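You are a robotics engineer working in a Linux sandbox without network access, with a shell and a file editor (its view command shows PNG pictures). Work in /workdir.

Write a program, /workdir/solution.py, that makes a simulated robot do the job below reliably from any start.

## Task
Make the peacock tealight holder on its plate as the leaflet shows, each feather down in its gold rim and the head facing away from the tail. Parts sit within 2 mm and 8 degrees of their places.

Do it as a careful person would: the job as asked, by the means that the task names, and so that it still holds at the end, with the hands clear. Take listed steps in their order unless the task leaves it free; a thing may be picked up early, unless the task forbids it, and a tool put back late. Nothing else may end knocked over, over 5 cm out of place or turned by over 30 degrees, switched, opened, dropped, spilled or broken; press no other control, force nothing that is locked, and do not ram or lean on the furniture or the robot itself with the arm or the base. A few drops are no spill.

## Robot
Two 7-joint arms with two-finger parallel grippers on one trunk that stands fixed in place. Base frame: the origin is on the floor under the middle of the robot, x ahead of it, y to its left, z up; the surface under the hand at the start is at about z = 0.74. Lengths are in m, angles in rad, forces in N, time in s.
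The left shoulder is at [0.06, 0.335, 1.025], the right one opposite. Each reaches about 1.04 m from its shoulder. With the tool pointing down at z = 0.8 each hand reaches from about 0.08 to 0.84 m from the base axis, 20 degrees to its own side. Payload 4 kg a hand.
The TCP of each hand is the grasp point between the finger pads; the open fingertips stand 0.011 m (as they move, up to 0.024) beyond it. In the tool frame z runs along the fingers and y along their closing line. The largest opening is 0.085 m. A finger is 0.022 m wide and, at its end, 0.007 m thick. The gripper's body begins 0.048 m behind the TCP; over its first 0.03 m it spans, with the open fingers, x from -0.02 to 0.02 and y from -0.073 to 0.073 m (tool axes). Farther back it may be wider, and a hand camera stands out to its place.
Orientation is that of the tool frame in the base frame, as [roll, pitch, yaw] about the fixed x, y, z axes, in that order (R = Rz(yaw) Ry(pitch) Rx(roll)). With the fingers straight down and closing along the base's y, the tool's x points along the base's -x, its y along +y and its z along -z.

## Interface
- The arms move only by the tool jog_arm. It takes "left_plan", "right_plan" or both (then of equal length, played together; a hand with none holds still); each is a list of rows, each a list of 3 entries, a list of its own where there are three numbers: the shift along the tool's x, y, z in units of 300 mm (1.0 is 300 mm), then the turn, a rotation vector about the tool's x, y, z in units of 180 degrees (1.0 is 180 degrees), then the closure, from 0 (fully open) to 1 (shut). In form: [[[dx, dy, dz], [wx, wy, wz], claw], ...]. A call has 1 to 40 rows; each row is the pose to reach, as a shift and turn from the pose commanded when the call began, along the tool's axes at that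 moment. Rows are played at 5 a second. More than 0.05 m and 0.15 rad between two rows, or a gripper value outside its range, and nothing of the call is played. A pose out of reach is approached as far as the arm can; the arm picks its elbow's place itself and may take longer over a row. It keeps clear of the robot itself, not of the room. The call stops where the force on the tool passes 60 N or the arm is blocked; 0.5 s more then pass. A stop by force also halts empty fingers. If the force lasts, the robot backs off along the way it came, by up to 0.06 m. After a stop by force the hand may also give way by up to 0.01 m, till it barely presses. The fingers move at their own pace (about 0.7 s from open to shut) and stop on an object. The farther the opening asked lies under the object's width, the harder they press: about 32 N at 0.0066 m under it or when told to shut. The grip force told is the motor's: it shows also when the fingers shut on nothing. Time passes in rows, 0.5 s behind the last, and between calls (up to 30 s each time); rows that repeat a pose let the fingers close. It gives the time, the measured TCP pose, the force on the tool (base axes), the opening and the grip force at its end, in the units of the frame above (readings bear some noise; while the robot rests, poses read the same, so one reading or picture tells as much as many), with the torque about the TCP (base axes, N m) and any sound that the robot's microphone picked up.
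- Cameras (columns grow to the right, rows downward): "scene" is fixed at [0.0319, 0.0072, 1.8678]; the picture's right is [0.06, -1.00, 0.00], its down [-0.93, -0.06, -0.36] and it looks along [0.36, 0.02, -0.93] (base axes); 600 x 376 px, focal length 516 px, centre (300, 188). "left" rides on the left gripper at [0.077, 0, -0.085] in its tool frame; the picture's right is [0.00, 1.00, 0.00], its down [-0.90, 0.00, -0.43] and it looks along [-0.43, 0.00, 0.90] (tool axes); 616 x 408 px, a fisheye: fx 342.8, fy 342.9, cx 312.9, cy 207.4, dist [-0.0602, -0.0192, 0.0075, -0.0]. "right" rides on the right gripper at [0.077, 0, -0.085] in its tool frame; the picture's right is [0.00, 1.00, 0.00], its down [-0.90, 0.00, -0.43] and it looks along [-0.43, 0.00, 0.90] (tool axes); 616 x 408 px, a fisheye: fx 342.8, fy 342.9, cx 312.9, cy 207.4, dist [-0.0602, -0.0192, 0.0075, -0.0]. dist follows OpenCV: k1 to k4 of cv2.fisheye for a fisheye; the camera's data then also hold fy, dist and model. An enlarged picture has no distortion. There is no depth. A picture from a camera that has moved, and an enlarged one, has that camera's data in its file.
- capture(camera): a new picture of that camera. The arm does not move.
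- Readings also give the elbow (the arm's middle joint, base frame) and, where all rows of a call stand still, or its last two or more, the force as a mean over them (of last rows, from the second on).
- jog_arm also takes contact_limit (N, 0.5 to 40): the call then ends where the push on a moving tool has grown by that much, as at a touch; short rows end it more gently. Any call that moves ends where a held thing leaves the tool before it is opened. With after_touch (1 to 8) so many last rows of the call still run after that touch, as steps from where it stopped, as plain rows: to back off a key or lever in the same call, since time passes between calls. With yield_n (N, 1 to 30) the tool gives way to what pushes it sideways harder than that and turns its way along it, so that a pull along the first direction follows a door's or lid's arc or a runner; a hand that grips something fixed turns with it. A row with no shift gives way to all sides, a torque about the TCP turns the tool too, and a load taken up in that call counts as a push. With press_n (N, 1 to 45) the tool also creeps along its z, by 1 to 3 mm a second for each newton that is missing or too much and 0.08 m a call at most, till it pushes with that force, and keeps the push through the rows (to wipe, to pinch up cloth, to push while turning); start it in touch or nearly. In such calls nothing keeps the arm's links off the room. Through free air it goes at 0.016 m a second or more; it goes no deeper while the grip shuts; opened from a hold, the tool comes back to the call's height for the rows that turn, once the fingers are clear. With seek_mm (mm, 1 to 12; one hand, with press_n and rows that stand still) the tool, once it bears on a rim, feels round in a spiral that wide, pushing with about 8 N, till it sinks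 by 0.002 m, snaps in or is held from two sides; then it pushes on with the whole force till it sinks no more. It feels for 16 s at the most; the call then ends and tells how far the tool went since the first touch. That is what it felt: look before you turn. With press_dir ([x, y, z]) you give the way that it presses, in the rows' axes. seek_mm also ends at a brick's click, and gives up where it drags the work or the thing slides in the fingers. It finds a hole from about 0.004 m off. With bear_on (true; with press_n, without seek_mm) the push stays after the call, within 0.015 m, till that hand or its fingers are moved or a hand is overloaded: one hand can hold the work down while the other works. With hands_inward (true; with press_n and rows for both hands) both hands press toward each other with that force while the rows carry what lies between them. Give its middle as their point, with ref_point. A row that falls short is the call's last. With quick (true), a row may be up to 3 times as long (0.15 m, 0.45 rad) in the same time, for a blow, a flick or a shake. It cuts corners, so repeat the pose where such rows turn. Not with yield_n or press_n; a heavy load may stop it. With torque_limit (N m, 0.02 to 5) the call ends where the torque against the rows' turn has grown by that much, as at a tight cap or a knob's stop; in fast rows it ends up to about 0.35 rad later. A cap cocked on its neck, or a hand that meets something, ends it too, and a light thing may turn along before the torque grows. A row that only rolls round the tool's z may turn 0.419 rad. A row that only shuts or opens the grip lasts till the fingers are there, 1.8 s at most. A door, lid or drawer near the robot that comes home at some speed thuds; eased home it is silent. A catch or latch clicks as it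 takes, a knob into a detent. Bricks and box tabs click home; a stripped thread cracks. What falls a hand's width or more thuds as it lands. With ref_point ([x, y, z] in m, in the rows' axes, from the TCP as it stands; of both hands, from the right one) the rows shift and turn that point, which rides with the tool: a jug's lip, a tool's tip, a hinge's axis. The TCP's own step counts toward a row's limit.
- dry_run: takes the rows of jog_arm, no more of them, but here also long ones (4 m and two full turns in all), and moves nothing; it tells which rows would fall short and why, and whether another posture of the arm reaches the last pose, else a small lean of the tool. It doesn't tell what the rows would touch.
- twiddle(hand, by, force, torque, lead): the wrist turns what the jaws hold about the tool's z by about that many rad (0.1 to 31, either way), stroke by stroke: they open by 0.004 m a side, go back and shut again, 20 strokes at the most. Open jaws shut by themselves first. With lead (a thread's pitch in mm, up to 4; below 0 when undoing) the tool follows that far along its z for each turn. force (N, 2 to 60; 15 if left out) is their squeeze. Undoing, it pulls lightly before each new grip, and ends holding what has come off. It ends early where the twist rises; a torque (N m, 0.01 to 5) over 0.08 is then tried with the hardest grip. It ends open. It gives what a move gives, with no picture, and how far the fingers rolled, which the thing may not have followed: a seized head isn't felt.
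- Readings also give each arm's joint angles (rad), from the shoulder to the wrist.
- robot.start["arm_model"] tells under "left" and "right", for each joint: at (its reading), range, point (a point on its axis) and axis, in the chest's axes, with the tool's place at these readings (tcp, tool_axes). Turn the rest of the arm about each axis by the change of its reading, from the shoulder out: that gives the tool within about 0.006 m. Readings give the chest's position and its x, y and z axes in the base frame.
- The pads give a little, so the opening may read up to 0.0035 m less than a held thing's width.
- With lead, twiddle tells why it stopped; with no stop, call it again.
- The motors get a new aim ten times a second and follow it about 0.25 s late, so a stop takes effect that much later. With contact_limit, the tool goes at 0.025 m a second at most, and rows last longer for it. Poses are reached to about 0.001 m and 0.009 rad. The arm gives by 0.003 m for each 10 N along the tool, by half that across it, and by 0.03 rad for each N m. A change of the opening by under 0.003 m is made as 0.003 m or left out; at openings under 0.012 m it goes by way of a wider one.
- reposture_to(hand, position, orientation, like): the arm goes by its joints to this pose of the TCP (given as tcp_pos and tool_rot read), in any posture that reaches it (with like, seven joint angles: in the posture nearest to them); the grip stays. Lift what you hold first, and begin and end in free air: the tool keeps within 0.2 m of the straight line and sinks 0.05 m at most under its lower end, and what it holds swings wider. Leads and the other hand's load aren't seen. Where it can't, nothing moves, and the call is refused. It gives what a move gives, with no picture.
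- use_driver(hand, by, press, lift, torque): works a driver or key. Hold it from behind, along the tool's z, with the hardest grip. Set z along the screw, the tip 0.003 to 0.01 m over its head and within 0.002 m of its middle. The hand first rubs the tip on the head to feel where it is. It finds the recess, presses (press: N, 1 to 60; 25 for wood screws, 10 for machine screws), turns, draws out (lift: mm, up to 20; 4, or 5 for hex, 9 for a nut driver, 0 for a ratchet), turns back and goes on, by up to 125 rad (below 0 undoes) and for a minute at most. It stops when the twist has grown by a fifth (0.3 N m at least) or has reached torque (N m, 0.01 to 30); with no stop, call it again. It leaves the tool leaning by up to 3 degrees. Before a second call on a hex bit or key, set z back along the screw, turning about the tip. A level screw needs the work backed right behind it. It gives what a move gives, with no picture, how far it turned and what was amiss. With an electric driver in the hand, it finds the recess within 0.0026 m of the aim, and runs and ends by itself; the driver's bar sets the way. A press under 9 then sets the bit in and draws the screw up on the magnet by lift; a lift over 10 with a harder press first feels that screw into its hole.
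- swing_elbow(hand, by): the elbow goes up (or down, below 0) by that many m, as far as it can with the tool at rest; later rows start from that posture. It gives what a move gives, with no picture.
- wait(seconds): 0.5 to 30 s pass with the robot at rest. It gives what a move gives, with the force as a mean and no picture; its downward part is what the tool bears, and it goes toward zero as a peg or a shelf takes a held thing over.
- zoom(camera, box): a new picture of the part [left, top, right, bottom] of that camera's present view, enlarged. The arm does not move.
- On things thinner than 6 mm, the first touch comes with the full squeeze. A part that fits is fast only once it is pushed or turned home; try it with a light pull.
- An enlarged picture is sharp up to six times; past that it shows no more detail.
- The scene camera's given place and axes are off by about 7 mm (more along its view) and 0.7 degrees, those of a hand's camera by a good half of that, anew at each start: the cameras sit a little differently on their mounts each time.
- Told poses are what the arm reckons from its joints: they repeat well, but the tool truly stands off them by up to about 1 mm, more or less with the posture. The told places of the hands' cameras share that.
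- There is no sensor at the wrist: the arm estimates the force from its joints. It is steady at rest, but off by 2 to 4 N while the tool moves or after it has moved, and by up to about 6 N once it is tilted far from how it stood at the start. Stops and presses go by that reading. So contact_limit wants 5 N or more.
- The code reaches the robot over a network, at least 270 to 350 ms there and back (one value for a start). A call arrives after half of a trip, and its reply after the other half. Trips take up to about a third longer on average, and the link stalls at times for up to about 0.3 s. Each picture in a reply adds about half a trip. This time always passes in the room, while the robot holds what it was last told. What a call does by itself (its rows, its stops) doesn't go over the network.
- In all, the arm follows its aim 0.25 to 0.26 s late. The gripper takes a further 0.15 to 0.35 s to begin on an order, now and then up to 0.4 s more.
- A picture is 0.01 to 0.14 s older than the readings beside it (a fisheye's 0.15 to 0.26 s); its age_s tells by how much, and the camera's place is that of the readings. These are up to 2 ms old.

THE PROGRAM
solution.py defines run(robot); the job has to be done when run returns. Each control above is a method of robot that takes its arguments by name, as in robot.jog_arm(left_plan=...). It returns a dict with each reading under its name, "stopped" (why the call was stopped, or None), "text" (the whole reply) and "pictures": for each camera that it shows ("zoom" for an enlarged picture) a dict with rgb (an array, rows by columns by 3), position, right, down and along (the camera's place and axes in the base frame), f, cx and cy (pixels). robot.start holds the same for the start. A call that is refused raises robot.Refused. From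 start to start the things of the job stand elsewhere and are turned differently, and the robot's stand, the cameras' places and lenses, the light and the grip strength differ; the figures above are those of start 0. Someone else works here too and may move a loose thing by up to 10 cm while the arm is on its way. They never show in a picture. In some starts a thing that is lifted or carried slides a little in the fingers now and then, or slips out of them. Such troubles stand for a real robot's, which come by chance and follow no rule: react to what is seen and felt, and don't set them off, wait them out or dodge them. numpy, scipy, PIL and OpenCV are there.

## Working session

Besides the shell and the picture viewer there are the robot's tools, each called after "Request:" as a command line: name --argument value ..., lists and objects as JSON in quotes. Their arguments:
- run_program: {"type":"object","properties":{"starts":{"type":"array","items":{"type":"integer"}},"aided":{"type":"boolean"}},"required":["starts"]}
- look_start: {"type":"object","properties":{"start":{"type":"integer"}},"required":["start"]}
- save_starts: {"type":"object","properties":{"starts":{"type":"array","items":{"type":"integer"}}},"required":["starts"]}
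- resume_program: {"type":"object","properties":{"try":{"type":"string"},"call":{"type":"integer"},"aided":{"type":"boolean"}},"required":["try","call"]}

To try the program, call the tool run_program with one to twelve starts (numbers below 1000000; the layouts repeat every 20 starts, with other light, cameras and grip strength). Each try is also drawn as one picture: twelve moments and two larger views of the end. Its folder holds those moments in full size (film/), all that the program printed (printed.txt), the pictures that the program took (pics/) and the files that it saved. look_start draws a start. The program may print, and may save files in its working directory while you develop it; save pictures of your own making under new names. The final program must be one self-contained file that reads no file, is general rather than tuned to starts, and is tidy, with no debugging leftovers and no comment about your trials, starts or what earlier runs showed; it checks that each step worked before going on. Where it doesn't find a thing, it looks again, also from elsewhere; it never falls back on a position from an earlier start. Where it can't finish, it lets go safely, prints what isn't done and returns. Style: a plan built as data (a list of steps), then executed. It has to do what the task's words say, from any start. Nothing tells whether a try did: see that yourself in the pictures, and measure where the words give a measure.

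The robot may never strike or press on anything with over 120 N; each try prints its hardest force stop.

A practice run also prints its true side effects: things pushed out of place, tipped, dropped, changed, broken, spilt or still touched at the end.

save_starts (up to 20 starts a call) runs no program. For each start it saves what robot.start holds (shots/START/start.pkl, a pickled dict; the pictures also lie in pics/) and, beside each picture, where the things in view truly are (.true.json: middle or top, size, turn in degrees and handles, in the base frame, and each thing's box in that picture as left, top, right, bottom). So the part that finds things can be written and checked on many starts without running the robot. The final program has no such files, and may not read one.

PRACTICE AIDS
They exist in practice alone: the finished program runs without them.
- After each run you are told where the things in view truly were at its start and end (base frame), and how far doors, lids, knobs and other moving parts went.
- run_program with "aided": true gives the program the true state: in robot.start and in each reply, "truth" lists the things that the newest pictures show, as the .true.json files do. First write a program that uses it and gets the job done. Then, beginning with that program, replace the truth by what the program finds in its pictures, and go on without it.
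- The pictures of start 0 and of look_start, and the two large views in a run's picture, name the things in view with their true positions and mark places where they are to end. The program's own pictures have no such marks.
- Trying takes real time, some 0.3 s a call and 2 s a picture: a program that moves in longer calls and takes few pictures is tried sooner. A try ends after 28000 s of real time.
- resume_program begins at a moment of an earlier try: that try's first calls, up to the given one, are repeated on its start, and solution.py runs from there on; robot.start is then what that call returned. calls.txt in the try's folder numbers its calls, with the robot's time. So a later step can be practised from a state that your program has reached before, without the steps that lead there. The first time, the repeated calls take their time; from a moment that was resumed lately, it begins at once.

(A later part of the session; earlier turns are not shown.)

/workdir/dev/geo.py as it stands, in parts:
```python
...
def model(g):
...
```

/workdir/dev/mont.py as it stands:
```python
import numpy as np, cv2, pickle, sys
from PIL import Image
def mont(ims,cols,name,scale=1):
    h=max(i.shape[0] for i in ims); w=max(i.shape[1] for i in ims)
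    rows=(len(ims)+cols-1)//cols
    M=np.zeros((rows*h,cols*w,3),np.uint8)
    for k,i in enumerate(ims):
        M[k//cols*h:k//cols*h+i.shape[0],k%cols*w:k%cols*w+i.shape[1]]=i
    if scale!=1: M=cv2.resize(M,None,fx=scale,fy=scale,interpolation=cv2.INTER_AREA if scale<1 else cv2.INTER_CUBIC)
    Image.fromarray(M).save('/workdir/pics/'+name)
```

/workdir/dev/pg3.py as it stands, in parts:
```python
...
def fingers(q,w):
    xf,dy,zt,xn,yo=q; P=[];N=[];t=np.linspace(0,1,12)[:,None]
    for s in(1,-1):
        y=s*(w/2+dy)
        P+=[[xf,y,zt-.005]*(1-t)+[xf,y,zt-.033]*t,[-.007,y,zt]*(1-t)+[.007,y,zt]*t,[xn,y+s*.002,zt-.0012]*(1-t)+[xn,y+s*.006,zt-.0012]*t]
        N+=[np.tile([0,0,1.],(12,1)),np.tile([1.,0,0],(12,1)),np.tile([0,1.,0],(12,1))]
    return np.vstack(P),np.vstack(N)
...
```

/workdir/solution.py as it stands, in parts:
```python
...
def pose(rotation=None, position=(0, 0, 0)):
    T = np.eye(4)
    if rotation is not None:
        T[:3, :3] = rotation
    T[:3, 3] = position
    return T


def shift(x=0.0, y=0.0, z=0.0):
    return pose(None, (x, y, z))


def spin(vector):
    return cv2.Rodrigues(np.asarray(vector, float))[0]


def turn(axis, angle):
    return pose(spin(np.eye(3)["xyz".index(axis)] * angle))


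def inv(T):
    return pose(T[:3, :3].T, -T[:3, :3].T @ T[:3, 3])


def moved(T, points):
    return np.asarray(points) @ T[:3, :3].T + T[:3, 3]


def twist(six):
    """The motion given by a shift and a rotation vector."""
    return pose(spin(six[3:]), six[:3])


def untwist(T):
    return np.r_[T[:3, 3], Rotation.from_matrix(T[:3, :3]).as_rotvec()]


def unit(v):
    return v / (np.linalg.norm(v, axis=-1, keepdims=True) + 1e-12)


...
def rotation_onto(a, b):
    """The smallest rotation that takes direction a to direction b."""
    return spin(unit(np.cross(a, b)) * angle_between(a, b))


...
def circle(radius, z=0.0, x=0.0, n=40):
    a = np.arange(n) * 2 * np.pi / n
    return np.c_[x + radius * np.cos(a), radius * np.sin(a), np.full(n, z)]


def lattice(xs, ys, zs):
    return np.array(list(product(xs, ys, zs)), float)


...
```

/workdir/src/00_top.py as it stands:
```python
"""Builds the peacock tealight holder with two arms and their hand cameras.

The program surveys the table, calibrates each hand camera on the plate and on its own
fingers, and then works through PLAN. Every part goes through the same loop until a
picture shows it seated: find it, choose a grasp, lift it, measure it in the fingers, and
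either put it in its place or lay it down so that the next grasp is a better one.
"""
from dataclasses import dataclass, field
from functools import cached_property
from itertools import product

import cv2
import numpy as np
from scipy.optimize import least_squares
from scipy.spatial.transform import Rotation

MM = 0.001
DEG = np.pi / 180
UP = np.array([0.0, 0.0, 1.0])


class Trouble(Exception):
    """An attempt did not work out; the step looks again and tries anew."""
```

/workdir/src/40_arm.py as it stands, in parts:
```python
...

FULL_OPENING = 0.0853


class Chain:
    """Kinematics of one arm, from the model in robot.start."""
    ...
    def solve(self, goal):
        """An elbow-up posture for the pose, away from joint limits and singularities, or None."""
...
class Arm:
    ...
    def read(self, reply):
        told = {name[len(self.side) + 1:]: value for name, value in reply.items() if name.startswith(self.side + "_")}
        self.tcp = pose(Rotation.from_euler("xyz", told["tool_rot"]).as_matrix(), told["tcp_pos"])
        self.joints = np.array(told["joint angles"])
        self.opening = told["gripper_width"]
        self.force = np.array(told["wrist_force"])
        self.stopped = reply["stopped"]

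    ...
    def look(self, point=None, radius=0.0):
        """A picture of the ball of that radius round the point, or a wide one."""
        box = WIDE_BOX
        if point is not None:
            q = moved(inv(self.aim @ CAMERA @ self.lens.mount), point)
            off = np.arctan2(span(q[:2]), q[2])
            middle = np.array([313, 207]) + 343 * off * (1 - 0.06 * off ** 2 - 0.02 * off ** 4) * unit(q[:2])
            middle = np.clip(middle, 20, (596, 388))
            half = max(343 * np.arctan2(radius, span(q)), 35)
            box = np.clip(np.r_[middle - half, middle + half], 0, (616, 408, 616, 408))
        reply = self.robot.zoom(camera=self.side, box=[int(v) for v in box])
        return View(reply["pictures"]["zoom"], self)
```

View /workdir/pics/m.png

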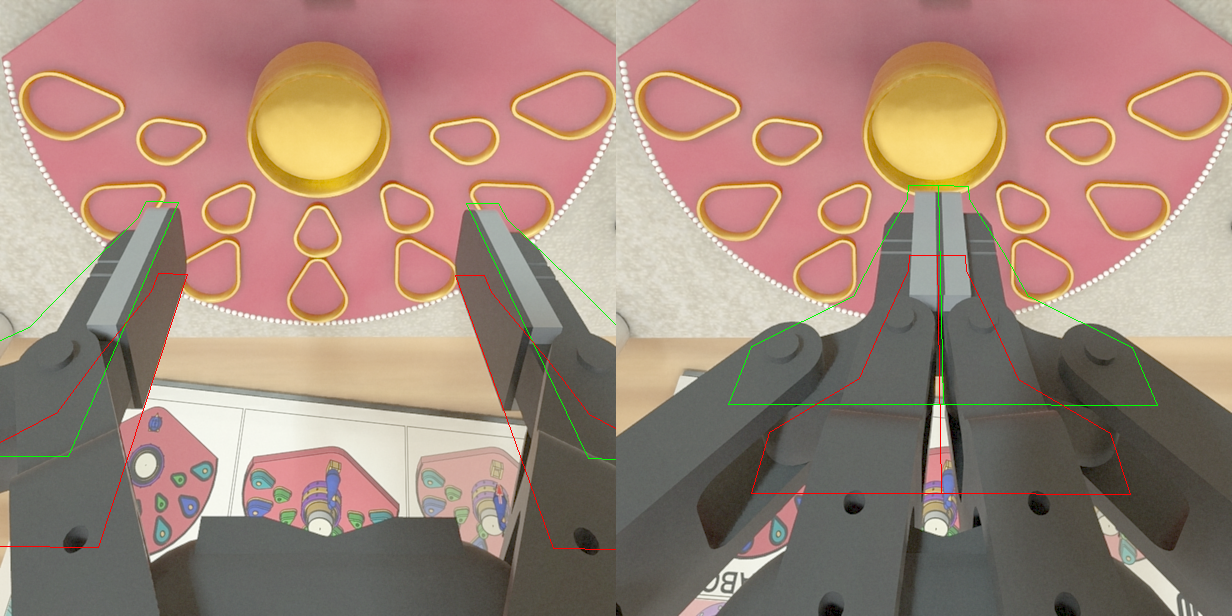

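```bash
cd /workdir/src; cat > 20_shapes.py <<'E'
# ---------------------------------------------------------------- shapes

class Solid:
    """A union of convex pieces, seen by its silhouette."""

    def __init__(self, *pieces):
        self.pieces = pieces
        self.points = np.vstack(pieces)

    def outline(self, view, T):
        """Points of the silhouette with a tangent and an outward direction, in the solid's frame."""
        cover = view.cover([moved(T, piece) for piece in self.pieces])
        found = []
        for piece in self.pieces:
            corners = piece[cv2.convexHull(view.project(moved(T, piece)).astype(np.float32), returnPoints=False)[:, 0]]
            sides = np.roll(corners, -1, 0) - corners
            ends = np.cumsum(np.linalg.norm(sides * 1.0, axis=1))
            stops = np.arange(0.4 * MM, ends[-1], 0.8 * MM)
            side = np.searchsorted(ends, stops)
            points = corners[side] + sides[side] - unit(sides[side]) * (ends[side] - stops)[:, None]
            found.append(np.stack([points, unit(sides[side]), points - piece.mean(0)]))
        points, tangents, outward = np.concatenate(found, 1)
        pixels, normals = view.across(T, points, tangents, outward)
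        free = ~sample(cover, pixels + 2.0 * normals)
        return points[free], tangents[free], outward[free]


class Edges:
    """Sharp edges; with walls, only those whose wall faces away from the camera are used."""

    def __init__(self, points, tangents, outward, walls):
        self.points, self.tangents, self.outward, self.walls = points, tangents, outward, walls

    def outline(self, view, T):
        away = ((self.points - moved(inv(T), view.eye)) * self.outward).sum(1) > 2 * MM
        used = away | (not self.walls)
        return self.points[used], self.tangents[used], self.outward[used]


def teardrop(radius, tip_radius, length, z, n=32):
    return np.vstack([circle(radius, z, 0, n), circle(tip_radius, z, length, n)])


def feather_shape(radius, length):
    """Origin under the gem, x toward the tip, z through the gem."""
    layers = ((0.8, 0.0), (0.0, 0.8), (0.0, 10.0), (0.8, 10.8))
    return Solid(np.vstack([teardrop(radius - cut, 2.5 - cut, length, z) for cut, z in layers]) * MM)


def bangle_shape():
    section = ((29.6, 0), (31.0, 3), (31.0, 7), (29.6, 10), (27.6, 10), (26.7, 8.5), (26.7, 1.5), (27.6, 0))
    cuts = np.stack([circle(r, z, n=36) for r, z in section], 1) * MM
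    return Solid(*[np.vstack([cuts[i - 1], cuts[i]]) for i in range(len(cuts))])


def cylinder(radius, height, n=48):
    return np.vstack([circle(radius, 0, n=n), circle(radius, height, n=n)]) * MM


def head_shape():
    """The blue body; origin under the tenon, x toward the beak."""
    sections = ((0.0, 12.6, 9.0, 0), (0.7, 23.8, 11.0, 1), (-0.1, 32.3, 9.3, -11), (-3.1, 44.5, 6.2, -8),
                (-4.1, 55.3, 5.7, 7), (-1.1, 64.4, 5.7, 40), (5.1, 67.4, 4.7, 84), (8.9, 65.3, 3.7, 128))
    cuts = [moved(shift(x, 0, z) @ turn("y", lean * DEG), circle(r, n=20)) * MM for x, z, r, lean in sections]
    return Solid(*[np.vstack(pair) for pair in zip(cuts, cuts[1:])])


@dataclass(frozen=True, eq=False)
class Kind:
    """One sort of part."""
    name: str
    colour: str
    shape: Solid            # what a camera sees in that colour
    body: np.ndarray        # points whose hull is the whole part
    form: str               # "feather", "round" or "head"

    @cached_property
    def middle(self):
        return (self.body.min(0) + self.body.max(0)) / 2

    @cached_property
    def radius(self):
        return float(np.linalg.norm(self.body - self.middle, axis=1).max())


def feather(name, colour, radius, length):
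    shape = feather_shape(radius, length)
    return Kind(name, colour, shape, shape.points, "feather")


GREEN = feather("small green feather", "green", 8.0, 12.9)
TEAL = feather("large teal feather", "teal", 12.0, 20.9)
BLUE = feather("large blue feather", "blue", 12.0, 20.9)
PURPLE_BANGLE = Kind("purple bangle", "purple", bangle_shape(), cylinder(31, 10), "round")
GOLD_BANGLE = Kind("gold bangle", "gold", bangle_shape(), cylinder(31, 10), "round")
CUP = Kind("candle cup", "gold", Solid(cylinder(22.5, 21)), cylinder(22.5, 21), "round")
TEALIGHT = Kind("tealight", "white", Solid(circle(18.4, 15.6, n=48) * MM), cylinder(19, 16), "round")
TENON = lattice((-6.5, 6.5), (-4.5, 4.5), (0, 12.6)) * MM
CREST = np.array([(-6, 0, 79), (0.6, 0, 81), (7, 0, 79), (16.5, 0, 62)]) * MM
HEAD = Kind("peacock head", "blue", head_shape(), np.vstack([head_shape().points, TENON, CREST]), "head")
KINDS = (GREEN, TEAL, BLUE, PURPLE_BANGLE, GOLD_BANGLE, CUP, TEALIGHT, HEAD)

# The plate's frame: origin on its top under the post's axis, x toward the tail.
PLATE_THICKNESS, MAT_THICKNESS = 12 * MM, 11 * MM
RIM_TOP, POST_TOP, SOCKET_TOP = 3 * MM, 30 * MM, 11.1 * MM
INNER_RIMS = [turn("z", a * DEG) @ shift(66 * MM) @ turn("z", np.pi) for a in (-75, -37.5, 0, 37.5, 75)]
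OUTER_RIMS = [turn("z", a * DEG) @ shift(104 * MM) @ turn("z", np.pi) for a in range(-90, 91, 30)]
RIMS = [(T, 9.5 * MM, 12.9 * MM) for T in INNER_RIMS] + [(T, 13.5 * MM, 20.9 * MM) for T in OUTER_RIMS]
RIM_WALL = 1.45 * MM
SOCKET = shift(-61.8 * MM) @ turn("z", np.pi)
SOCKET_HOLE, SOCKET_WALL = np.array([7.5, 5.5]) * MM, 3.7 * MM


def plate_outline():
    arc = np.linspace(-98, 98, 40) * DEG
    return np.vstack([125 * np.c_[np.cos(arc), np.sin(arc), 0 * arc], circle(20, 0, -70)]) * MM


def plate_fittings():
    """The gold rims, the post and the socket as convex bodies."""
    rims = [moved(T, np.vstack([teardrop(r + RIM_WALL, 4 * MM + RIM_WALL, length, z) for z in (0, RIM_TOP)]))
            for T, r, length in RIMS]
    x, y = SOCKET_HOLE + SOCKET_WALL
    return rims + [cylinder(25, 30), moved(SOCKET, lattice((-x, x), (-y, y), (0, SOCKET_TOP)))]


def plate_edges():
    """The top edges of the gold rims, the post and the socket."""
    points, outward = [], []
    for T, radius, length in RIMS:
        taper = np.arcsin((radius - 4 * MM) / length)
        normals = circle(1.0, n=int(radius / MM * 3))
        tip = (normals[:, :1] > np.sin(taper))
        wall = np.where(tip, normals * 4 * MM + (length, 0, 0), normals * radius)
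        for side, share in product((1, -1), np.linspace(0.1, 0.9, int(length / MM / 2.2))):
            normal = np.array([np.sin(taper), side * np.cos(taper), 0])
            normals = np.vstack([normals, normal])
            wall = np.vstack([wall, normal * (radius + (4 * MM - radius) * share) + (length * share, 0, 0)])
        points += [moved(T, wall + normals * out + UP * RIM_TOP) for out in (0, RIM_WALL)]
        outward += [sign * normals @ T[:3, :3].T for sign in (-1, 1)]
    points.append(circle(25 * MM, POST_TOP, n=72))
    outward.append(circle(1.0, n=72))
    for (wall, sign), axis, side in product(((0, -1), (SOCKET_WALL, 1)), (0, 1), (1, -1)):
        along = np.eye(3)[1 - axis] * (SOCKET_HOLE[1 - axis] + wall) * np.linspace(-0.8, 0.8, 8)[:, None]
        normal = np.eye(3)[axis] * side
        points.append(moved(SOCKET, along + normal * (SOCKET_HOLE[axis] + wall) + UP * SOCKET_TOP))
        outward.append(np.tile(sign * SOCKET[:3, :3] @ normal, (8, 1)))
    outward = np.vstack(outward)
    return Edges(np.vstack(points), np.cross(UP, outward), outward, walls=True)


PLATE_OUTLINE, PLATE_FITTINGS, PLATE_EDGES = plate_outline(), plate_fittings(), plate_edges()

# The gripper, in the tool frame.
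FULL_OPENING, PAD_HALF_WIDTH, PAD_THICKNESS = 0.0853, 11 * MM, 7.5 * MM


def fingertip(opening):
    """How far the fingertips stand beyond the TCP; they swing on links as they close."""
    link, spread = 0.05715, 0.037
    return 0.0107 + np.sqrt(link ** 2 - (spread - (FULL_OPENING - opening) / 2) ** 2) - np.sqrt(link ** 2 - spread ** 2)


def gripper_bodies(opening):
    """Convex bodies that cover the fingers, their links and the palm."""
    tip, bodies = fingertip(opening), [lattice((-0.022, 0.022), (-0.05, 0.05), (-0.046, -0.085))]
    pad = ((11, 0, 0), (11, 7.5, 0), (8, 14, 11), (8, 16, 38), (11, 0, 38))
    link = ((12, -2, 36), (15, 33, 38), (15, 35, 55), (20, -12, 50))
    for side in (1, -1):
        pad_points, link_points = (np.array([(s * x * MM, side * (opening / 2 + y * MM), tip - back * MM)
                                             for x, y, back in corners for s in (1, -1)]) for corners in (pad, link))
        root = lattice((-0.02, 0.02), (side * 0.005, side * 0.073), (-0.08,))
        bodies += [pad_points, np.vstack([link_points, root])]
    return bodies


def pad_edges(opening):
    """The inner edges and the ends of the pads that the hand camera sees against the room."""
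    tip, x = fingertip(opening), PAD_HALF_WIDTH
    share = np.linspace(0, 1, 16)[:, None]
    lines = []
    for side in (1, -1):
        y = side * (opening / 2 - 0.2 * MM)
        lines += [((-x, y, tip - 5 * MM), (-x, y, tip - 30 * MM), (0, -side, 0)),
                  ((-7 * MM, y, tip), (7 * MM, y, tip), (0, 0, 1)),
                  ((x - 1.2 * MM, y + side * 1.5 * MM, tip - 0.6 * MM), (x - 1.2 * MM, y + side * 5.5 * MM, tip - 0.6 * MM), (0, 0, 1))]
    a, b, out = (np.array(column, float)[:, None] for column in zip(*lines))
    return Edges(*[v.reshape(-1, 3) for v in (a + (b - a) * share, unit(b - a) + 0 * share, out + 0 * share)], walls=False)


E
cat > 30_view.py <<'E'
# ---------------------------------------------------------------- pictures

CAMERA = pose(spin([0, -25.48 * DEG, 0]) @ spin([0, 0, np.pi / 2]), (0.0768, 0.0, -0.0845))
WIDE_BOX = (70, 0, 556, 370)

# Per colour: the middle and half-width of its hue in degrees, and the chroma at which it begins.
HUES = {"green": (150, 38, 0.30), "teal": (212, 23, 0.38), "blue": (258, 22, 0.32), "purple": (306, 25, 0.32),
        "red": (3, 28, 0.22), "gold": (90, 21, 0.40), "wood": (58, 20, 0.13)}


def ramp(value, middle, width):
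    return np.clip((value - middle) / width + 0.5, 0, 1)


def sample(mask, pixels):
    """The mask at these pixels; outside the picture its nearest border counts."""
    at = np.clip(np.round(pixels).astype(int), 0, np.array(mask.shape[::-1]) - 1)
    return mask[at[..., 1], at[..., 0]]


def disc(radius):
    size = 2 * max(int(round(radius)), 1) + 1
    return cv2.getStructuringElement(cv2.MORPH_ELLIPSE, (size, size))


@dataclass
class Lens:
    """What calibration finds for one hand camera: its mount's error and its colour of the felt."""
    mount: np.ndarray = field(default_factory=lambda: np.eye(4))
    grey: np.ndarray = field(default_factory=lambda: np.array([155.0, 145.0, 121.0]))


class Image:
    """A white-balanced picture with maps, from 0 to 1, of how much each pixel is of a colour."""

    def __init__(self, rgb, cell):
        self.rgb, self.cell = rgb.astype(np.float32), cell
        self.maps = {}

    @cached_property
    def tone(self):
        r, g, b = cv2.split(np.log(cv2.GaussianBlur(self.rgb, (0, 0), 0.8) + 12))
        u, v = (r - g) / 2 ** 0.5, (r + g - 2 * b) / 6 ** 0.5
        return np.degrees(np.arctan2(v, u)), np.hypot(u, v), (r + g + b) / 3 - np.log(140)

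    def map(self, colour):
        if colour not in self.maps:
            self.maps[colour] = self.compute(colour).astype(np.float32)
        return self.maps[colour]

    def compute(self, colour):
        hue, chroma, light = self.tone
        if colour == "shine":
            return cv2.GaussianBlur(self.rgb[..., 1] - 0.5 * self.rgb[..., 2], (0, 0), 0.6) / 60
        if colour == "dark":
            return np.clip(-np.log(cv2.GaussianBlur(self.rgb.max(2), (0, 0), 0.8) / 128 + 0.2), -0.1, 0.7) / 0.6
        if colour == "felt":
            return ramp(-chroma, -0.13, 0.1) * ramp(light, -0.85, 0.2)
        if colour == "white":
            scale = self.cell / (8 * MM)
            small = cv2.resize(np.clip(light * 80 + 160, 0, 255).astype(np.uint8), None, fx=scale, fy=scale,
                               interpolation=cv2.INTER_AREA)
            around = cv2.resize(cv2.medianBlur(small, 13).astype(np.float32), light.shape[::-1]) / 80 - 2
            return ramp(light - around, 0.25, 0.25) * ramp(-chroma, -0.22, 0.1) * ramp(light, -0.05, 0.2)
        middle, half, start = HUES[colour]
        off = np.abs((hue - middle + 180) % 360 - 180)
        likeness = ramp(chroma, start, 0.6 * start) * ramp(-off, -half, 8)
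        if colour == "gold":
            glare = ramp(light, 0.22, 0.15) * ramp(chroma, 0.16, 0.1) * ramp(-np.abs(hue - 105), -35, 8)
            return np.maximum(likeness, glare)
        return likeness

    def blobs(self, colour, allowed):
        """The outer contours of the patches of a colour, with small gaps closed."""
        mask = ((self.map(colour) > 0.5) & allowed).astype(np.uint8)
        mask = cv2.morphologyEx(mask, cv2.MORPH_CLOSE, disc(1.5 * MM / self.cell))
        if self.cell < 0.8 * MM:
            mask = cv2.morphologyEx(mask, cv2.MORPH_OPEN, disc(0.9 * MM / self.cell))
        contours = cv2.findContours(mask, cv2.RETR_EXTERNAL, cv2.CHAIN_APPROX_NONE)[0]
        return [c[:, 0] for c in contours if cv2.contourArea(cv2.convexHull(c)) * self.cell ** 2 > 60 * MM ** 2]


class View(Image):
    """An enlarged (pinhole) picture of a hand camera, with the place it was taken from."""

    def __init__(self, picture, lens, opening, distance):
        self.raw, self.lens, self.opening = picture["rgb"], lens, opening
        super().__init__(self.raw * (128 / lens.grey), distance / picture["f"])
        self.f = picture["f"]
        self.centre = np.array([picture["cx"], picture["cy"]]) - 0.5
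        axes = np.array([picture["right"], picture["down"], picture["along"]]).T
        self.told = pose(Rotation.from_matrix(axes).as_matrix(), picture["position"])
        self.tool = self.told @ inv(CAMERA)

    @property
    def camera(self):
        return self.told @ self.lens.mount

    @property
    def eye(self):
        return self.camera[:3, 3]

    def project(self, points):
        q = moved(inv(self.camera), points)
        return q[..., :2] / np.maximum(q[..., 2:], 0.01) * self.f + self.centre

    def rays(self, pixels):
        flat = (np.asarray(pixels, float) - self.centre) / self.f
        return np.concatenate([flat, np.ones_like(flat[..., :1])], -1) @ self.camera[:3, :3].T

    def on_level(self, pixels, z):
        """Where the rays through these pixels meet the level z."""
        rays = self.rays(pixels)
        return self.eye + rays * (z - self.eye[2]) / np.minimum(rays[..., 2:], -1e-3)

    def contains(self, pixels, border=2):
        size = np.array(self.raw.shape[1::-1])
        return ((pixels >= border) & (pixels <= size - 1 - border)).all(-1)

    def across(self, T, points, tangents, outward):
        """The pixels of edge points and the edges' outward normals in the picture."""
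        pixels = self.project(moved(T, points))
        along = unit(self.project(moved(T, points + 1e-4 * tangents)) - pixels)
        normals = along[:, ::-1] * (1, -1)
        out = self.project(moved(T, points + 1e-4 * unit(outward))) - pixels
        return pixels, normals * np.sign((normals * out).sum(1))[:, None]

    def cover(self, bodies, margin=0):
        """The mask of the pixels that convex bodies cover, grown by a margin in pixels."""
        mask = np.zeros(self.raw.shape[:2], np.uint8)
        for body in bodies:
            hull = cv2.convexHull(np.clip(self.project(body), -3e4, 3e4).astype(np.float32))
            cv2.fillConvexPoly(mask, np.round(hull * 16).astype(np.int32), 1, shift=4)
        return (cv2.dilate(mask, disc(margin)) if margin else mask) > 0

    def gripper(self):
        """The mask of the hand's own fingers."""
        return self.cover([moved(self.tool, body) for body in gripper_bodies(self.opening)], self.f / 70)


class Overhead(Image):
    """Views laid flat on one level and seen from above; each spot comes from the nearest camera."""

    def __init__(self, views, blind, low, high, level, cell):
        self.low, self.level = np.array(low, float), level
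        x, y = np.meshgrid(*(np.arange(a, b, cell) for a, b in zip(low, high)))
        self.points = np.dstack([x, y, np.full_like(x, level)])
        self.distance = np.full(x.shape, np.inf)
        rgb = np.full(self.points.shape, 128, np.float32)
        for view in views:
            pixels = view.project(self.points).astype(np.float32)
            distance = np.linalg.norm(self.points - view.eye, axis=2)
            better = view.contains(pixels) & ~sample(blind(view), pixels) & (distance < self.distance)
            smooth = cv2.GaussianBlur(view.raw * (128 / view.lens.grey).astype(np.float32), (0, 0), 0.4 * max(cell / view.cell, 0.5))
            rgb[better] = cv2.remap(smooth, pixels, None, cv2.INTER_LINEAR)[better]
            self.distance[better] = distance[better]
        self.seen = np.isfinite(self.distance)
        super().__init__(rgb, cell)

    def place(self, pixels):
        pixels = np.asarray(pixels, float)
        return np.concatenate([pixels * self.cell + self.low, np.full_like(pixels[..., :1], self.level)], -1)

    def project(self, points):
        return (np.asarray(points)[..., :2] - self.low) / self.cell


E
cat > 35_fit.py <<'E'
# ---------------------------------------------------------------- fitting shapes to pictures

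FREE = (0.05, 0.05, 0.05, 1.0, 1.0, 1.0)


@dataclass
class Fit:
    pose: np.ndarray
    support: float = 0.0        # the share of the expected outline that was found
    count: int = 0
    information: np.ndarray = None


def find_edges(view, colour, pixels, normals, reach, exact):
    """How far along each normal, in pixels, the colour ends, and how sharply.

    With exact, the edge is then set on the steepest change of the picture itself.
    """
    step = 0.75
    width = int(np.clip(reach / 3, 2, 1.4 * MM / view.cell + 2) / step)
    count = int(reach / step) + width + 4
    offsets = np.arange(-count, count + 1) * step
    lines = (pixels[:, None] + normals[:, None] * offsets[:, None]).astype(np.float32)

    def profile(layer):
        return cv2.remap(layer, lines, None, cv2.INTER_LINEAR, borderMode=cv2.BORDER_REPLICATE)

    def peak(values, width):
        sums = np.cumsum(values, 1)
        drop = (2 * sums[:, width:-width] - sums[:, :-2 * width] - sums[:, 2 * width:]) / width
        at = offsets[width:-width] + step / 2
        best = (drop * np.exp(-0.6 * (at / reach) ** 2) * (np.abs(at) <= reach))[:, 1:-1].argmax(1) + 1
        before, top, after = (drop[np.arange(len(drop)), best + k] for k in (-1, 0, 1))
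        return at[best] + step * np.clip((before - after) / np.minimum(2 * (before - 2 * top + after), -1e-6), -1, 1), top

    found, sharpness = peak(profile(view.map(colour)), width)
    if exact:
        rgb = profile(view.rgb)
        inside, outside = (rgb[:, np.abs(offsets - side * 2.5) < 1.6].mean(1) for side in (-1, 1))
        found = peak((rgb * unit(inside - outside)[:, None]).sum(2), 2)[0]
    return found, sharpness


def settle(points, normals, levels, T, start, give, slack):
    """Moves T so that its points come onto their planes (normal . x = level); outliers are ignored."""
    stiffness = np.diag(1 / np.square(give))
    for _ in range(5):
        gaps = (moved(T, points) * normals).sum(1) - levels
        local = normals @ T[:3, :3]
        jacobian = np.c_[local, np.cross(points, local)]
        weights = 1 / (1 + (gaps / slack) ** 2) ** 1.5 / (2 * slack) ** 2
        information = (jacobian.T * weights) @ jacobian
        pull = (jacobian.T * weights) @ gaps + stiffness @ untwist(inv(start) @ T)
        T = T @ twist(-np.linalg.solve(information + stiffness, pull))
    return T, (moved(T, points) * normals).sum(1) - levels, information


def align(model, colour, views, start, reach, give=FREE, blind=None, exact=True):
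    """Fits a model's outline to the edges in the views, searching within reach of the pose start.

    give is how far the pose may stray along and about its own axes; blind(view) masks what is hidden.
    """
    T, finest = start, max(0.4 * MM, 2 * max(view.cell for view in views))
    masks = [blind(view) if blind else None for view in views]
    reaches = [reach] + list(np.geomspace(reach, finest, max(int(np.log(reach / finest) / 0.45), 0) + 2)) + [finest]
    for stage, reach in enumerate(reaches):
        points, normals, levels, expected = [], [], [], 0
        for view, mask in zip(views, masks):
            outline = model.outline(view, T)
            pixels, across = view.across(T, *outline)
            shown = view.contains(pixels, 5) & (True if mask is None else ~sample(mask, pixels))
            if not shown.any():
                continue
            pixels, across = pixels[shown], across[shown]
            offsets, sharpness = find_edges(view, colour, pixels, across, reach / view.cell,
                                            exact and stage >= len(reaches) - 2)
            edge, clear = pixels + across * offsets[:, None], sharpness > 0.12
            planes = unit(np.cross(view.rays(edge), view.rays(edge + across[:, ::-1] * (1, -1))))[clear]
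            points.append(outline[0][shown][clear])
            normals.append(planes)
            levels.append(planes @ view.eye)
            expected += len(pixels)
        if sum(map(len, points)) < 15:
            return Fit(start)
        T, gaps, information = settle(np.vstack(points), np.vstack(normals), np.concatenate(levels),
                                      T, start, give, 0.4 * reach)
    count = int((np.abs(gaps) < 0.75 * finest).sum())
    return Fit(T, count / expected, count, information)


def orientations(form):
    """Rotations spread over all that look different for this form of part."""
    count = 600 if form == "round" else 200
    z = 1 - 2 * np.arange(count) / count
    around = np.arange(count) * 2.39996
    ups = np.c_[np.sqrt(1 - z ** 2) * np.cos(around), np.sqrt(1 - z ** 2) * np.sin(around), z]
    tilts = [rotation_onto(UP, up) for up in ups if form == "head" or up[2] > -0.05]
    yaws = [0.0] if form == "round" else np.arange(0, 360, 15) * DEG
    return np.array([tilt @ spin(UP * yaw) for tilt in tilts for yaw in yaws], np.float32)


ORIENTATIONS = {form: orientations(form) for form in ("feather", "round", "head")}


def poses_within(kind, views, contours):
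    """The poses, best first, in which the part fills the hulls of its patches in two or more views."""
    normals, levels = [], []
    directions = circle(1.0, n=28)[:, :2]
    for view, contour in zip(views, contours):
        edge = directions * ((contour @ directions.T).max(0)[:, None] + 0.5)
        planes = unit(np.cross(view.rays(edge), view.rays(edge + directions[:, ::-1] * (1, -1))))
        planes *= np.sign(((view.rays(edge + directions) - view.rays(edge)) * planes).sum(1))[:, None]
        normals.append(planes)
        levels.append(planes @ view.eye)
    normals, levels = np.vstack(normals), np.concatenate(levels)
    points, rotations = kind.shape.points, ORIENTATIONS[kind.form]
    corners = points[ConvexHull(points, qhull_options="QJ").vertices].astype(np.float32)
    turned = normals.astype(np.float32) @ rotations
    room = levels - np.concatenate([(chunk @ corners.T).max(2) for chunk in np.array_split(turned, 24)])
    places = room @ np.linalg.pinv(normals).T
    misfit = np.abs(room - places @ normals.T).mean(1)
    results = []
    for _ in range(6):
        best = misfit.argmin()
        T = pose(Rotation.from_matrix(rotations[best]).as_matrix(), places[best])
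        for slack in (3, 2, 1.5, 1, 1, 0.7):
            touching = corners[(normals @ T[:3, :3] @ corners.T).argmax(1)].astype(float)
            T, gaps, _ = settle(touching, normals, levels, T, T, (0.02, 0.02, 0.02, 0.2, 0.2, 0.2), slack * MM)
        results.append((float(np.minimum(np.abs(gaps), 3 * MM).mean()), T))
        misfit[(rotations * rotations[best]).sum((1, 2)) > 1 + 2 * np.cos(35 * DEG)] = np.inf
    return sorted(results, key=lambda result: result[0])


E
python - <<'E'
import re
s=open('/workdir/src/40_arm.py').read()
s=s.replace("FULL_OPENING = 0.0853\n\n\n","")
s=s.replace("""        box = WIDE_BOX
        if point is not None:
""","""        box, distance = WIDE_BOX, 0.45
        if point is not None:
""").replace("""            box = np.clip(np.r_[middle - half, middle + half], 0, (616, 408, 616, 408))
""","""            box, distance = np.clip(np.r_[middle - half, middle + half], 0, (616, 408, 616, 408)), q[2]
""").replace("""View(reply["pictures"]["zoom"], self)""","""View(reply["pictures"]["zoom"], self.lens, self.opening, distance)""")
open('/workdir/src/40_arm.py','w').write(s)
s=open('/workdir/src/00_top.py').read()
s=s.replace("from scipy.spatial.transform","from scipy.spatial import ConvexHull\nfrom scipy.spatial.transform")
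open('/workdir/src/00_top.py','w').write(s)
E
cat > /workdir/build.sh <<'E'
#!/bin/bash
# build.sh [extra files]: lib.py is the clean program, solution.py the program plus extras
cd /workdir; cat src/*.py > dev/lib.py; cat dev/lib.py "$@" > solution.py
E
chmod +x /workdir/build.sh; cd /workdir; ./build.sh
cat > dev/off.py <<'E'
import sys; sys.path.insert(0,'/workdir/dev')
from lib import *
from mont import mont
import pickle,time
np.set_printoptions(suppress=True,linewidth=200,precision=2)
def load(run):
    D=pickle.load(open(f'/workdir/runs/{run}/log.pkl','rb')); lens={'left':Lens(),'right':Lens()}
    return D,lens
def mk(l,lens,p=None,d=None):
    if d is None: d=0.45 if p is None else (np.array(p)-l['pic']['position'])@l['pic']['along']
    return View(l['pic'],lens[l['side']],l['opening'],d)
def draw(view,model,T,col=(255,0,0),im=None,sc=1):
    if im is None: im=cv2.resize(view.raw,None,fx=sc,fy=sc,interpolation=cv2.INTER_CUBIC) if sc!=1 else view.raw.copy()
    P=model.outline(view,T)[0]
    for u in (view.project(moved(T,P))+.5)*sc-.5:
        if abs(u).max()<5000: cv2.circle(im,tuple(np.round(u*16).astype(int)),12,col,-1,cv2.LINE_AA,4)
    return im
def rpy(T): return np.r_[T[:3,3]*1000,np.degrees(Rotation.from_matrix(T[:3,:3]).as_euler('xyz'))]
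E
cat > dev/t1.py <<'E'
from off import *
for run in ('009_start100','009_start111','009_start116'):
    D,lens=load(run)
    t=[t for t in D['truth'] if 'plate' in t['name']][-1]
    W=pose(None,[*t['centre'][:2],.763])@turn('z',(t['yaw']+90)*DEG)@shift(-.0175)
    for l in D['log']:
        if l['tag']=='plate':
            v=mk(l,lens,W[:3,3]); t0=time.time()
            f=align(PLATE_EDGES,'shine',[v],W,6*MM,blind=View.gripper,exact=False)
            print(run,l['side'],rpy(inv(W)@f.pose),round(f.support,2),f.count,round(time.time()-t0,2),np.sqrt(np.diag(np.linalg.inv(f.information)))*1000)
        if l['tag']=='fingers':
            v=mk(l,lens,d=.13)
            f=align(pad_edges(v.opening),'dark',[v],v.tool,4*MM,give=(.006,.006,.008,.008,.008,.008))
            print(' fingers',rpy(inv(v.tool)@f.pose),round(f.support,2),f.count)
E
cd dev; python t1.py
```

```text
 fingers [ 0.4  -1.21 -1.05  0.04 -0.13  0.01] 0.93 89
009_start100 left [ 0.85 -0.13  1.06  0.13 -0.2   0.05] 0.97 650 0.02 [0.09 0.07 0.3  2.65 3.66 0.84]
009_start100 left [ 0.51  0.69  0.8  -0.07 -0.21  0.04] 0.97 647 0.02 [0.06 0.09 0.3  3.02 3.9  0.84]
009_start100 left [2.19 0.06 0.82 0.06 0.07 0.05] 0.97 645 0.03 [0.06 0.09 0.3  3.08 3.89 0.84]
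009_start100 left [ 0.58  0.46  0.67  0.07 -0.23  0.03] 0.95 633 0.03 [0.11 0.1  0.33 2.51 2.83 0.92]
009_start100 left [ 1.61 -0.46  0.76  0.08 -0.03  0.05] 0.95 635 0.02 [0.12 0.1  0.33 2.53 2.84 0.92]
 fingers [-1.37  3.23  2.37  0.03 -0.14 -0.13] 1.0 96
009_start100 right [ 1.51  3.22 -1.76 -0.07 -0.37  0.3 ] 0.97 659 0.02 [0.08 0.07 0.3  2.67 3.67 0.84]
009_start100 right [ 2.76 -1.59 -1.5  -0.24 -0.01  0.28] 0.97 648 0.02 [0.06 0.09 0.3  3.05 3.88 0.85]
009_start100 right [-3.24  1.81 -1.92  0.25 -0.22  0.31] 0.97 645 0.02 [0.06 0.09 0.3  3.13 3.99 0.84]
009_start100 right [ 3.16  1.18 -1.79 -0.19 -0.18  0.27] 0.96 637 0.02 [0.12 0.1  0.33 2.5  2.81 0.93]
009_start100 right [-1.38  3.76 -1.87  0.05 -0.3   0.31] 0.96 636 0.02 [0.11 0.1  0.33 2.56 2.86 0.92]
 fingers [-2.17  0.23 -3.15  0.24 -0.11 -0.42] 0.89 85
009_start111 left [ 2.75 -1.67  3.54 -0.39 -0.45 -0.02] 0.97 642 0.02 [0.09 0.07 0.3  2.67 3.75 0.86]
009_start111 left [-1.04 -4.    3.82 -0.32  0.23 -0.03] 0.97 646 0.02 [0.06 0.09 0.29 3.01 3.82 0.84]
009_start111 left [ 0.33  2.09  3.28  0.19 -0.46 -0.  ] 0.97 646 0.02 [0.06 0.09 0.3  3.09 3.9  0.86]
009_start111 left [ 1.22 -3.88  3.7  -0.5  -0.07 -0.04] 0.95 632 0.02 [0.12 0.1  0.33 2.5  2.82 0.93]
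009_start111 left [ 2.43  0.6   3.29 -0.13 -0.54 -0.02] 0.95 636 0.03 [0.12 0.1  0.33 2.54 2.84 0.93]
 fingers [-3.52  1.29  8.76 -0.04 -0.12 -0.05] 0.94 90
009_start111 right [ 4.49  3.99 -7.94  0.2  -0.05 -0.06] 0.98 656 0.02 [0.09 0.08 0.32 2.82 3.89 0.87]
009_start111 right [ 3.11 -1.89 -8.46  0.33 -0.35 -0.07] 0.97 643 0.02 [0.07 0.1  0.31 3.19 3.99 0.87]
009_start111 right [-0.33  4.69 -8.62 -0.27 -0.13 -0.02] 0.97 638 0.02 [0.07 0.1  0.31 3.23 4.07 0.88]
009_start111 right [ 4.96  0.36 -8.7   0.33 -0.08 -0.07] 0.96 637 0.02 [0.12 0.1  0.34 2.56 2.87 0.94]
009_start111 right [ 2.47  4.47 -8.74 -0.07  0.11 -0.  ] 0.95 635 0.02 [0.12 0.11 0.34 2.65 2.94 0.94]
 fingers [-5.25  3.23  7.12 -0.1  -0.14  0.16] 0.89 85
 fingers [-0.88  5.12  0.43 -0.06  0.05 -0.03] 0.64 61
009_start116 right [-5.08 -7.59  2.51 -0.39  0.37 -0.28] 0.98 642 0.02 [0.07 0.07 0.25 2.98 4.99 0.85]
009_start116 right [-7.05  3.46  2.41  0.27  0.11 -0.26] 0.96 641 0.02 [0.06 0.09 0.3  2.95 3.83 0.83]
009_start116 right [ 6.11 -5.23  2.23 -0.61 -0.31 -0.26] 0.96 641 0.02 [0.06 0.09 0.3  2.98 3.85 0.83]
009_start116 right [-8.08 -2.66  2.33 -0.05  0.38 -0.27] 0.96 639 0.02 [0.09 0.11 0.28 2.6  3.42 0.91]
009_start116 right [ 0.78 -8.65  2.82 -0.55  0.1  -0.27] 0.96 638 0.02 [0.09 0.11 0.28 2.61 3.45 0.91]
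```

```bash
cd /workdir; cat >> src/35_fit.py <<'E'
def calibrate(lens, plate_views, finger_view, plate):
    """Finds the camera's mount from views of the plate and of the fingers; returns the plate's pose and the misfit."""
    jitter = np.diag(np.square([0.3 * MM] * 3 + [0.001] * 3))

    def sighting(view, fit):
        covariance = np.linalg.inv(6 * fit.information + np.eye(6)) + jitter
        return inv(view.camera) @ fit.pose, np.linalg.cholesky(np.linalg.inv(covariance)).T

    for reach in (8 * MM, 2 * MM):
        fits = [align(PLATE_EDGES, "shine", [view], plate, reach, blind=View.gripper, exact=False) for view in plate_views]
        pads = align(pad_edges(finger_view.opening), "dark", [finger_view], finger_view.tool, reach / 2, give=[0.01] * 6)
        if min(fit.support for fit in fits) < 0.5 or pads.support < 0.6:
            raise Trouble("the plate or the fingers were not seen clearly")
        plates = [(view.told, *sighting(view, fit)) for view, fit in zip(plate_views, fits)]
        fingers, weight = sighting(finger_view, pads)

        def unpack(x):
            return twist(x[:6]), plate @ shift(*x[6:9]) @ turn("z", x[9])

        def residuals(x):
            mount, place = unpack(x)
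            return np.concatenate([w @ untwist(inv(place) @ told @ mount @ seen) for told, seen, w in plates]
                                  + [weight @ untwist(CAMERA @ mount @ fingers), x[:6] / 0.008])

        solution = least_squares(residuals, np.zeros(10), x_scale=1e-3)
        lens.mount, plate = unpack(solution.x)
    return plate, float(np.abs(solution.fun).max())


E
./build.sh; cat > dev/t2.py <<'E'
from off import *
def cal(run,side,D,lens,sel=None):
    t=[t for t in D['truth'] if 'plate' in t['name']][-1]
    W=pose(None,[*t['centre'][:2],.763])@turn('z',(t['yaw']+90)*DEG)@shift(-.0175)
    V=[mk(l,lens,W[:3,3]) for l in D['log'] if l['tag']=='plate' and l['side']==side]
    F=[mk(l,lens,d=.13) for l in D['log'] if l['tag']=='fingers' and l['side']==side][0]
    if not V: return None
    if sel: V=[V[i] for i in sel]
    return W,*calibrate(lens[side],V,F,W)
if __name__=='__main__':
  for run in ('009_start100','009_start111','009_start116'):
    for side in ('left','right'):
        for sel in (None,[0,1,2],[0,3],[1,4]):
            D,lens=load(run); r=cal(run,side,D,lens,sel)
            if r: print(run,side,sel,rpy(inv(r[0])@r[1]),round(r[2],1),untwist(lens[side].mount)*1000)
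E
cd dev; python t2.py
```

```text
009_start100 left None [ 1.33  0.49 -0.25  0.    0.   -0.  ] 1.2 [ 1.47  0.24  1.24  1.29 -2.36 -0.24]
009_start100 left [0, 1, 2] [ 1.29  0.49 -0.15  0.    0.   -0.02] 1.1 [ 1.51  0.22  1.21  1.52 -2.62 -0.03]
009_start100 left [0, 3] [ 0.97  0.81 -0.18  0.    0.   -0.1 ] 0.9 [ 1.76  0.19  1.14  2.02 -3.69  0.98]
009_start100 left [1, 4] [ 1.35  0.33 -0.27  0.    0.   -0.04] 1.0 [ 1.5   0.12  1.18  1.   -2.33  0.62]
009_start100 right None [-0.33  0.22  0.59  0.    0.    0.16] 1.4 [-3.26  0.56 -2.66  4.04  0.18  2.76]
009_start100 right [0, 1, 2] [-0.26  0.18  0.75  0.    0.    0.18] 1.3 [-3.26  0.57 -2.67  4.28  0.34  2.48]
009_start100 right [0, 3] [-0.66  0.48  0.6   0.    0.    0.11] 1.1 [-2.96  0.4  -2.82  4.62 -0.74  2.94]
009_start100 right [1, 4] [-0.43  0.22  0.66  0.    0.    0.18] 1.2 [-3.35  0.33 -2.73  3.46  0.41  2.49]
009_start111 left None [-0.37 -0.89  0.47  0.    0.   -0.37] 1.5 [-0.54 -2.63  1.72  5.18  3.36  8.36]
009_start111 left [0, 1, 2] [-0.33 -0.79  0.62  0.    0.   -0.45] 1.6 [-0.37 -2.68  1.69  5.07  2.21  9.47]
009_start111 left [0, 3] [-0.86 -0.46  0.53  0.    0.   -0.46] 1.2 [-0.15 -2.6   1.56  6.98  2.38  9.43]
009_start111 left [1, 4] [-0.18 -0.95  0.44  0.    0.   -0.45] 1.2 [-0.29 -2.72  1.73  4.47  2.44  9.6 ]
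009_start111 right None [ 1.43  1.45  0.38  0.    0.   -0.07] 2.6 [-1.08  0.04 -9.45 -3.1  -2.28 -0.72]
009_start111 right [0, 1, 2] [ 1.35  1.69  0.5   0.    0.   -0.19] 2.6 [-0.93  0.04 -9.46 -3.04 -3.58  1.1 ]
009_start111 right [0, 3] [ 0.79  1.68  0.49  0.    0.   -0.23] 1.5 [-0.71  0.19 -9.56 -1.08 -4.78  0.72]
009_start111 right [1, 4] [ 1.62  1.17  0.33  0.    0.   -0.19] 2.1 [-0.73  0.07 -9.41 -3.48 -3.16  1.42]Traceback (most recent call last):
  File "/workdir/dev/t2.py", line 14, in <module>
    D,lens=load(run); r=cal(run,side,D,lens,sel)
                        ~~~^^^^^^^^^^^^^^^^^^^^^
  File "/workdir/dev/t2.py", line 9, in cal
    return W,*calibrate(lens[side],V,F,W)
              ~~~~~~~~~^^^^^^^^^^^^^^^^^^
  File "/workdir/dev/lib.py", line 607, in calibrate
    raise Trouble("the plate or the fingers were not seen clearly")
lib.Trouble: the plate or the fingers were not seen clearly
```

```bash
cd /workdir; cat > dev/t3.py <<'E'
from t2 import *
ims=[]
for run in ('009_start100','009_start111'):
    D,lens=load(run)
    for side in lens: W=cal(run,side,D,lens)[0]
    V=[mk(l,lens) for l in D['log'] if l['tag']=='survey']
    t0=time.time()
    O=Overhead(V,View.gripper,(0.05,-0.9),(1.1,0.8),0.751,0.002); print(time.time()-t0)
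    im=np.clip(O.rgb*1.2,0,255).astype(np.uint8); im[~O.seen]=0
    cl=np.dstack([O.map('wood')*.6+O.map('red'),O.map('felt')*.6,O.map('white')]); 
    ims+=[im.transpose(1,0,2)[::-1,::-1],(np.clip(cl,0,1)*255).astype(np.uint8).transpose(1,0,2)[::-1,::-1]]
mont([np.ascontiguousarray(i) for i in ims],2,'m.png',0.8)
E
cd dev; python t3.py
```

```text
0.4100615978240967
0.39432358741760254
```

View /workdir/pics/m.png

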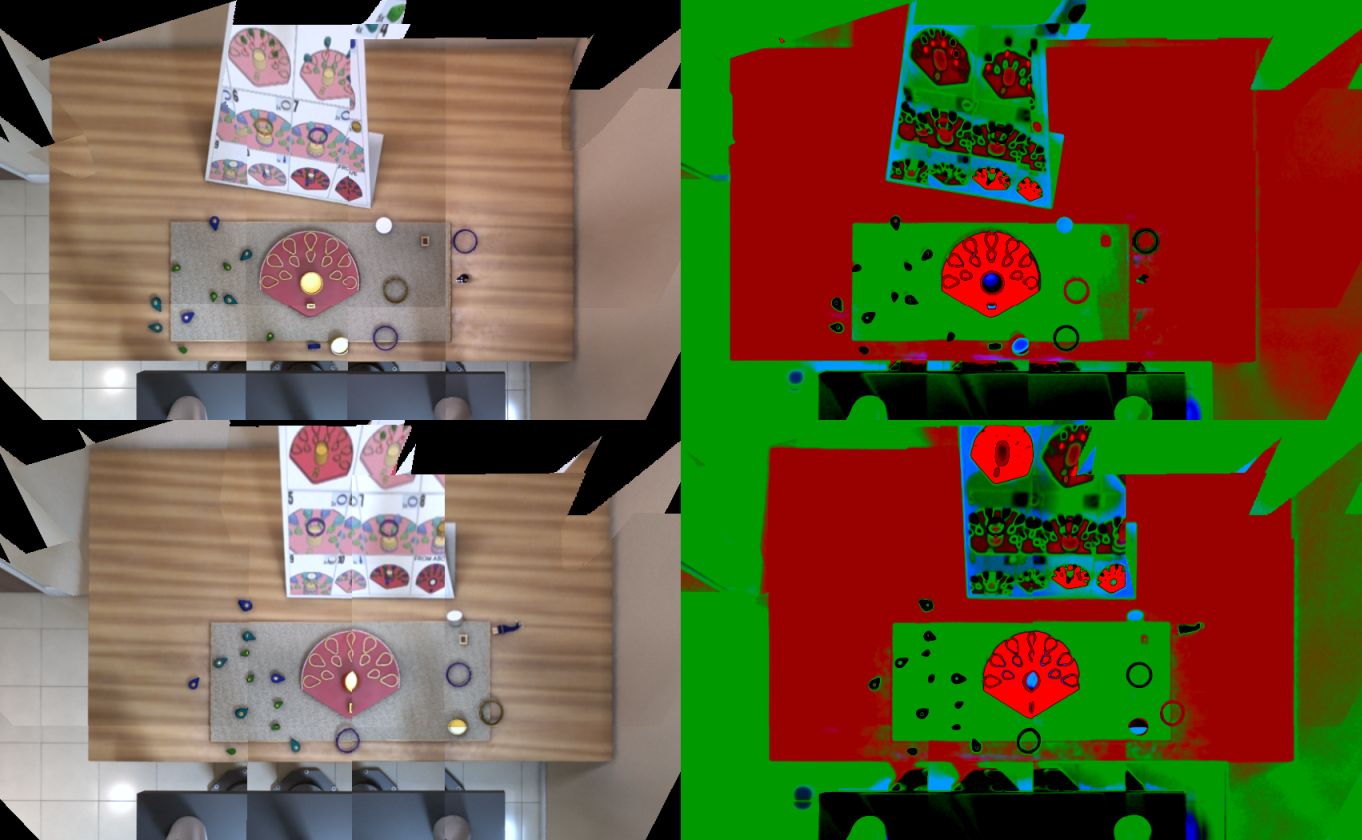

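```bash
cd /workdir; cat > dev/t4.py <<'E'
from t2 import *
def paper(self):
    hue,chroma,light=self.tone
    return ramp(-chroma,-.14,.12)*ramp(light,0.0,.3)
ims=[]
for run,x0 in (('009_start100',(0.61,0.07,9)),('009_start111',(0.655,-0.08,0))):
    D,lens=load(run)
    for side in lens: W=cal(run,side,D,lens)[0]
    V=[mk(l,lens) for l in D['log'] if l['tag']=='survey']
    for v in V: v.maps['paper']=paper(v).astype(np.float32)
    best=[]
    for w in (.208,.21,.212):
        S=Solid(lattice((0,),(-w,w),(0.002,.30)))
        T=pose(None,[x0[0],x0[1],.74])@turn('z',-x0[2]*DEG)@turn('y',25*DEG)
        f=align(S,'paper',V,T,25*MM,blind=View.gripper)
        print(run,w,rpy(f.pose),round(f.support,2))
    for h in (.28,.29,.3,.31,.32,.33):
        f2=align(Solid(lattice((0,),(-.21,.21),(0.002,h))),'paper',V,f.pose,8*MM,blind=View.gripper); print(h,rpy(f2.pose),f2.count)
    ims+=[draw(v,S,f.pose)[280:] for v in (V[3],V[7])]
    for a,b in ((.349,.149),(.35,.15),(.348,.148),(.346,.146)):
        M=Solid(lattice((-b,b),(-a,a),(0,)))
        f=align(M,'felt',V,pose(None,[W[0,3]+.005,W[1,3],.751]),15*MM,blind=View.gripper); print('mat',a,b,rpy(f.pose),round(f.support,2))
mont(ims,2,'m.png',1)
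E
cd dev; python t4.py
```

```text
009_start100 0.208 [612.58  80.97 744.18   0.46  29.83  -9.09] 0.89
009_start100 0.21 [613.44  82.28 743.38   0.11  30.02  -9.52] 0.98
009_start100 0.212 [612.66  80.42 744.04  -0.33  29.63 -10.03] 0.88
0.28 [613.43  82.28 743.38   0.11  30.02  -9.52] 5296
0.29 [613.44  82.29 743.38   0.11  30.01  -9.52] 5285
0.3 [613.44  82.28 743.38   0.11  30.02  -9.52] 5282
0.31 [613.44  82.28 743.37   0.11  30.01  -9.52] 5284
0.32 [613.44  82.28 743.38   0.11  30.02  -9.52] 5282
0.33 [613.44  82.28 743.37   0.11  30.01  -9.52] 5284
mat 0.349 0.149 [394.53  25.15 748.16   0.01  -0.15  -0.08] 0.89
mat 0.35 0.15 [394.93  25.56 746.73  -0.12   0.1   -0.11] 0.87
mat 0.348 0.148 [393.96  25.69 749.67  -0.08  -0.36  -0.08] 0.85
mat 0.346 0.146 [394.33  25.95 752.21  -0.04  -0.17   0.02] 0.72
009_start111 0.208 [660.35 -69.11 738.8   -0.64  16.53  -0.99] 0.48
009_start111 0.21 [660.38 -66.95 738.77  -0.64  16.5   -0.99] 0.48
009_start111 0.212 [660.44 -64.94 738.73  -0.68  16.49  -1.03] 0.47
0.28 [660.4  -66.85 738.75  -0.65  16.5   -1.  ] 2395
0.29 [660.37 -66.88 738.8   -0.66  16.48  -1.  ] 2409
0.3 [660.36 -67.05 738.8   -0.65  16.57  -0.99] 2405
0.31 [660.37 -66.88 738.8   -0.66  16.48  -1.  ] 2409
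0.32 [660.36 -67.05 738.8   -0.65  16.57  -0.99] 2405
0.33 [660.37 -66.88 738.8   -0.66  16.48  -1.  ] 2409
mat 0.349 0.149 [446.34 -75.25 747.72   0.07  -0.29   0.08] 0.85
mat 0.35 0.15 [447.08 -75.84 746.3    0.28   0.2    0.13] 0.81
mat 0.348 0.148 [445.45 -75.31 748.9    0.02  -0.66   0.06] 0.83
mat 0.346 0.146 [443.7  -75.67 751.32   0.09  -1.38   0.05] 0.72
```

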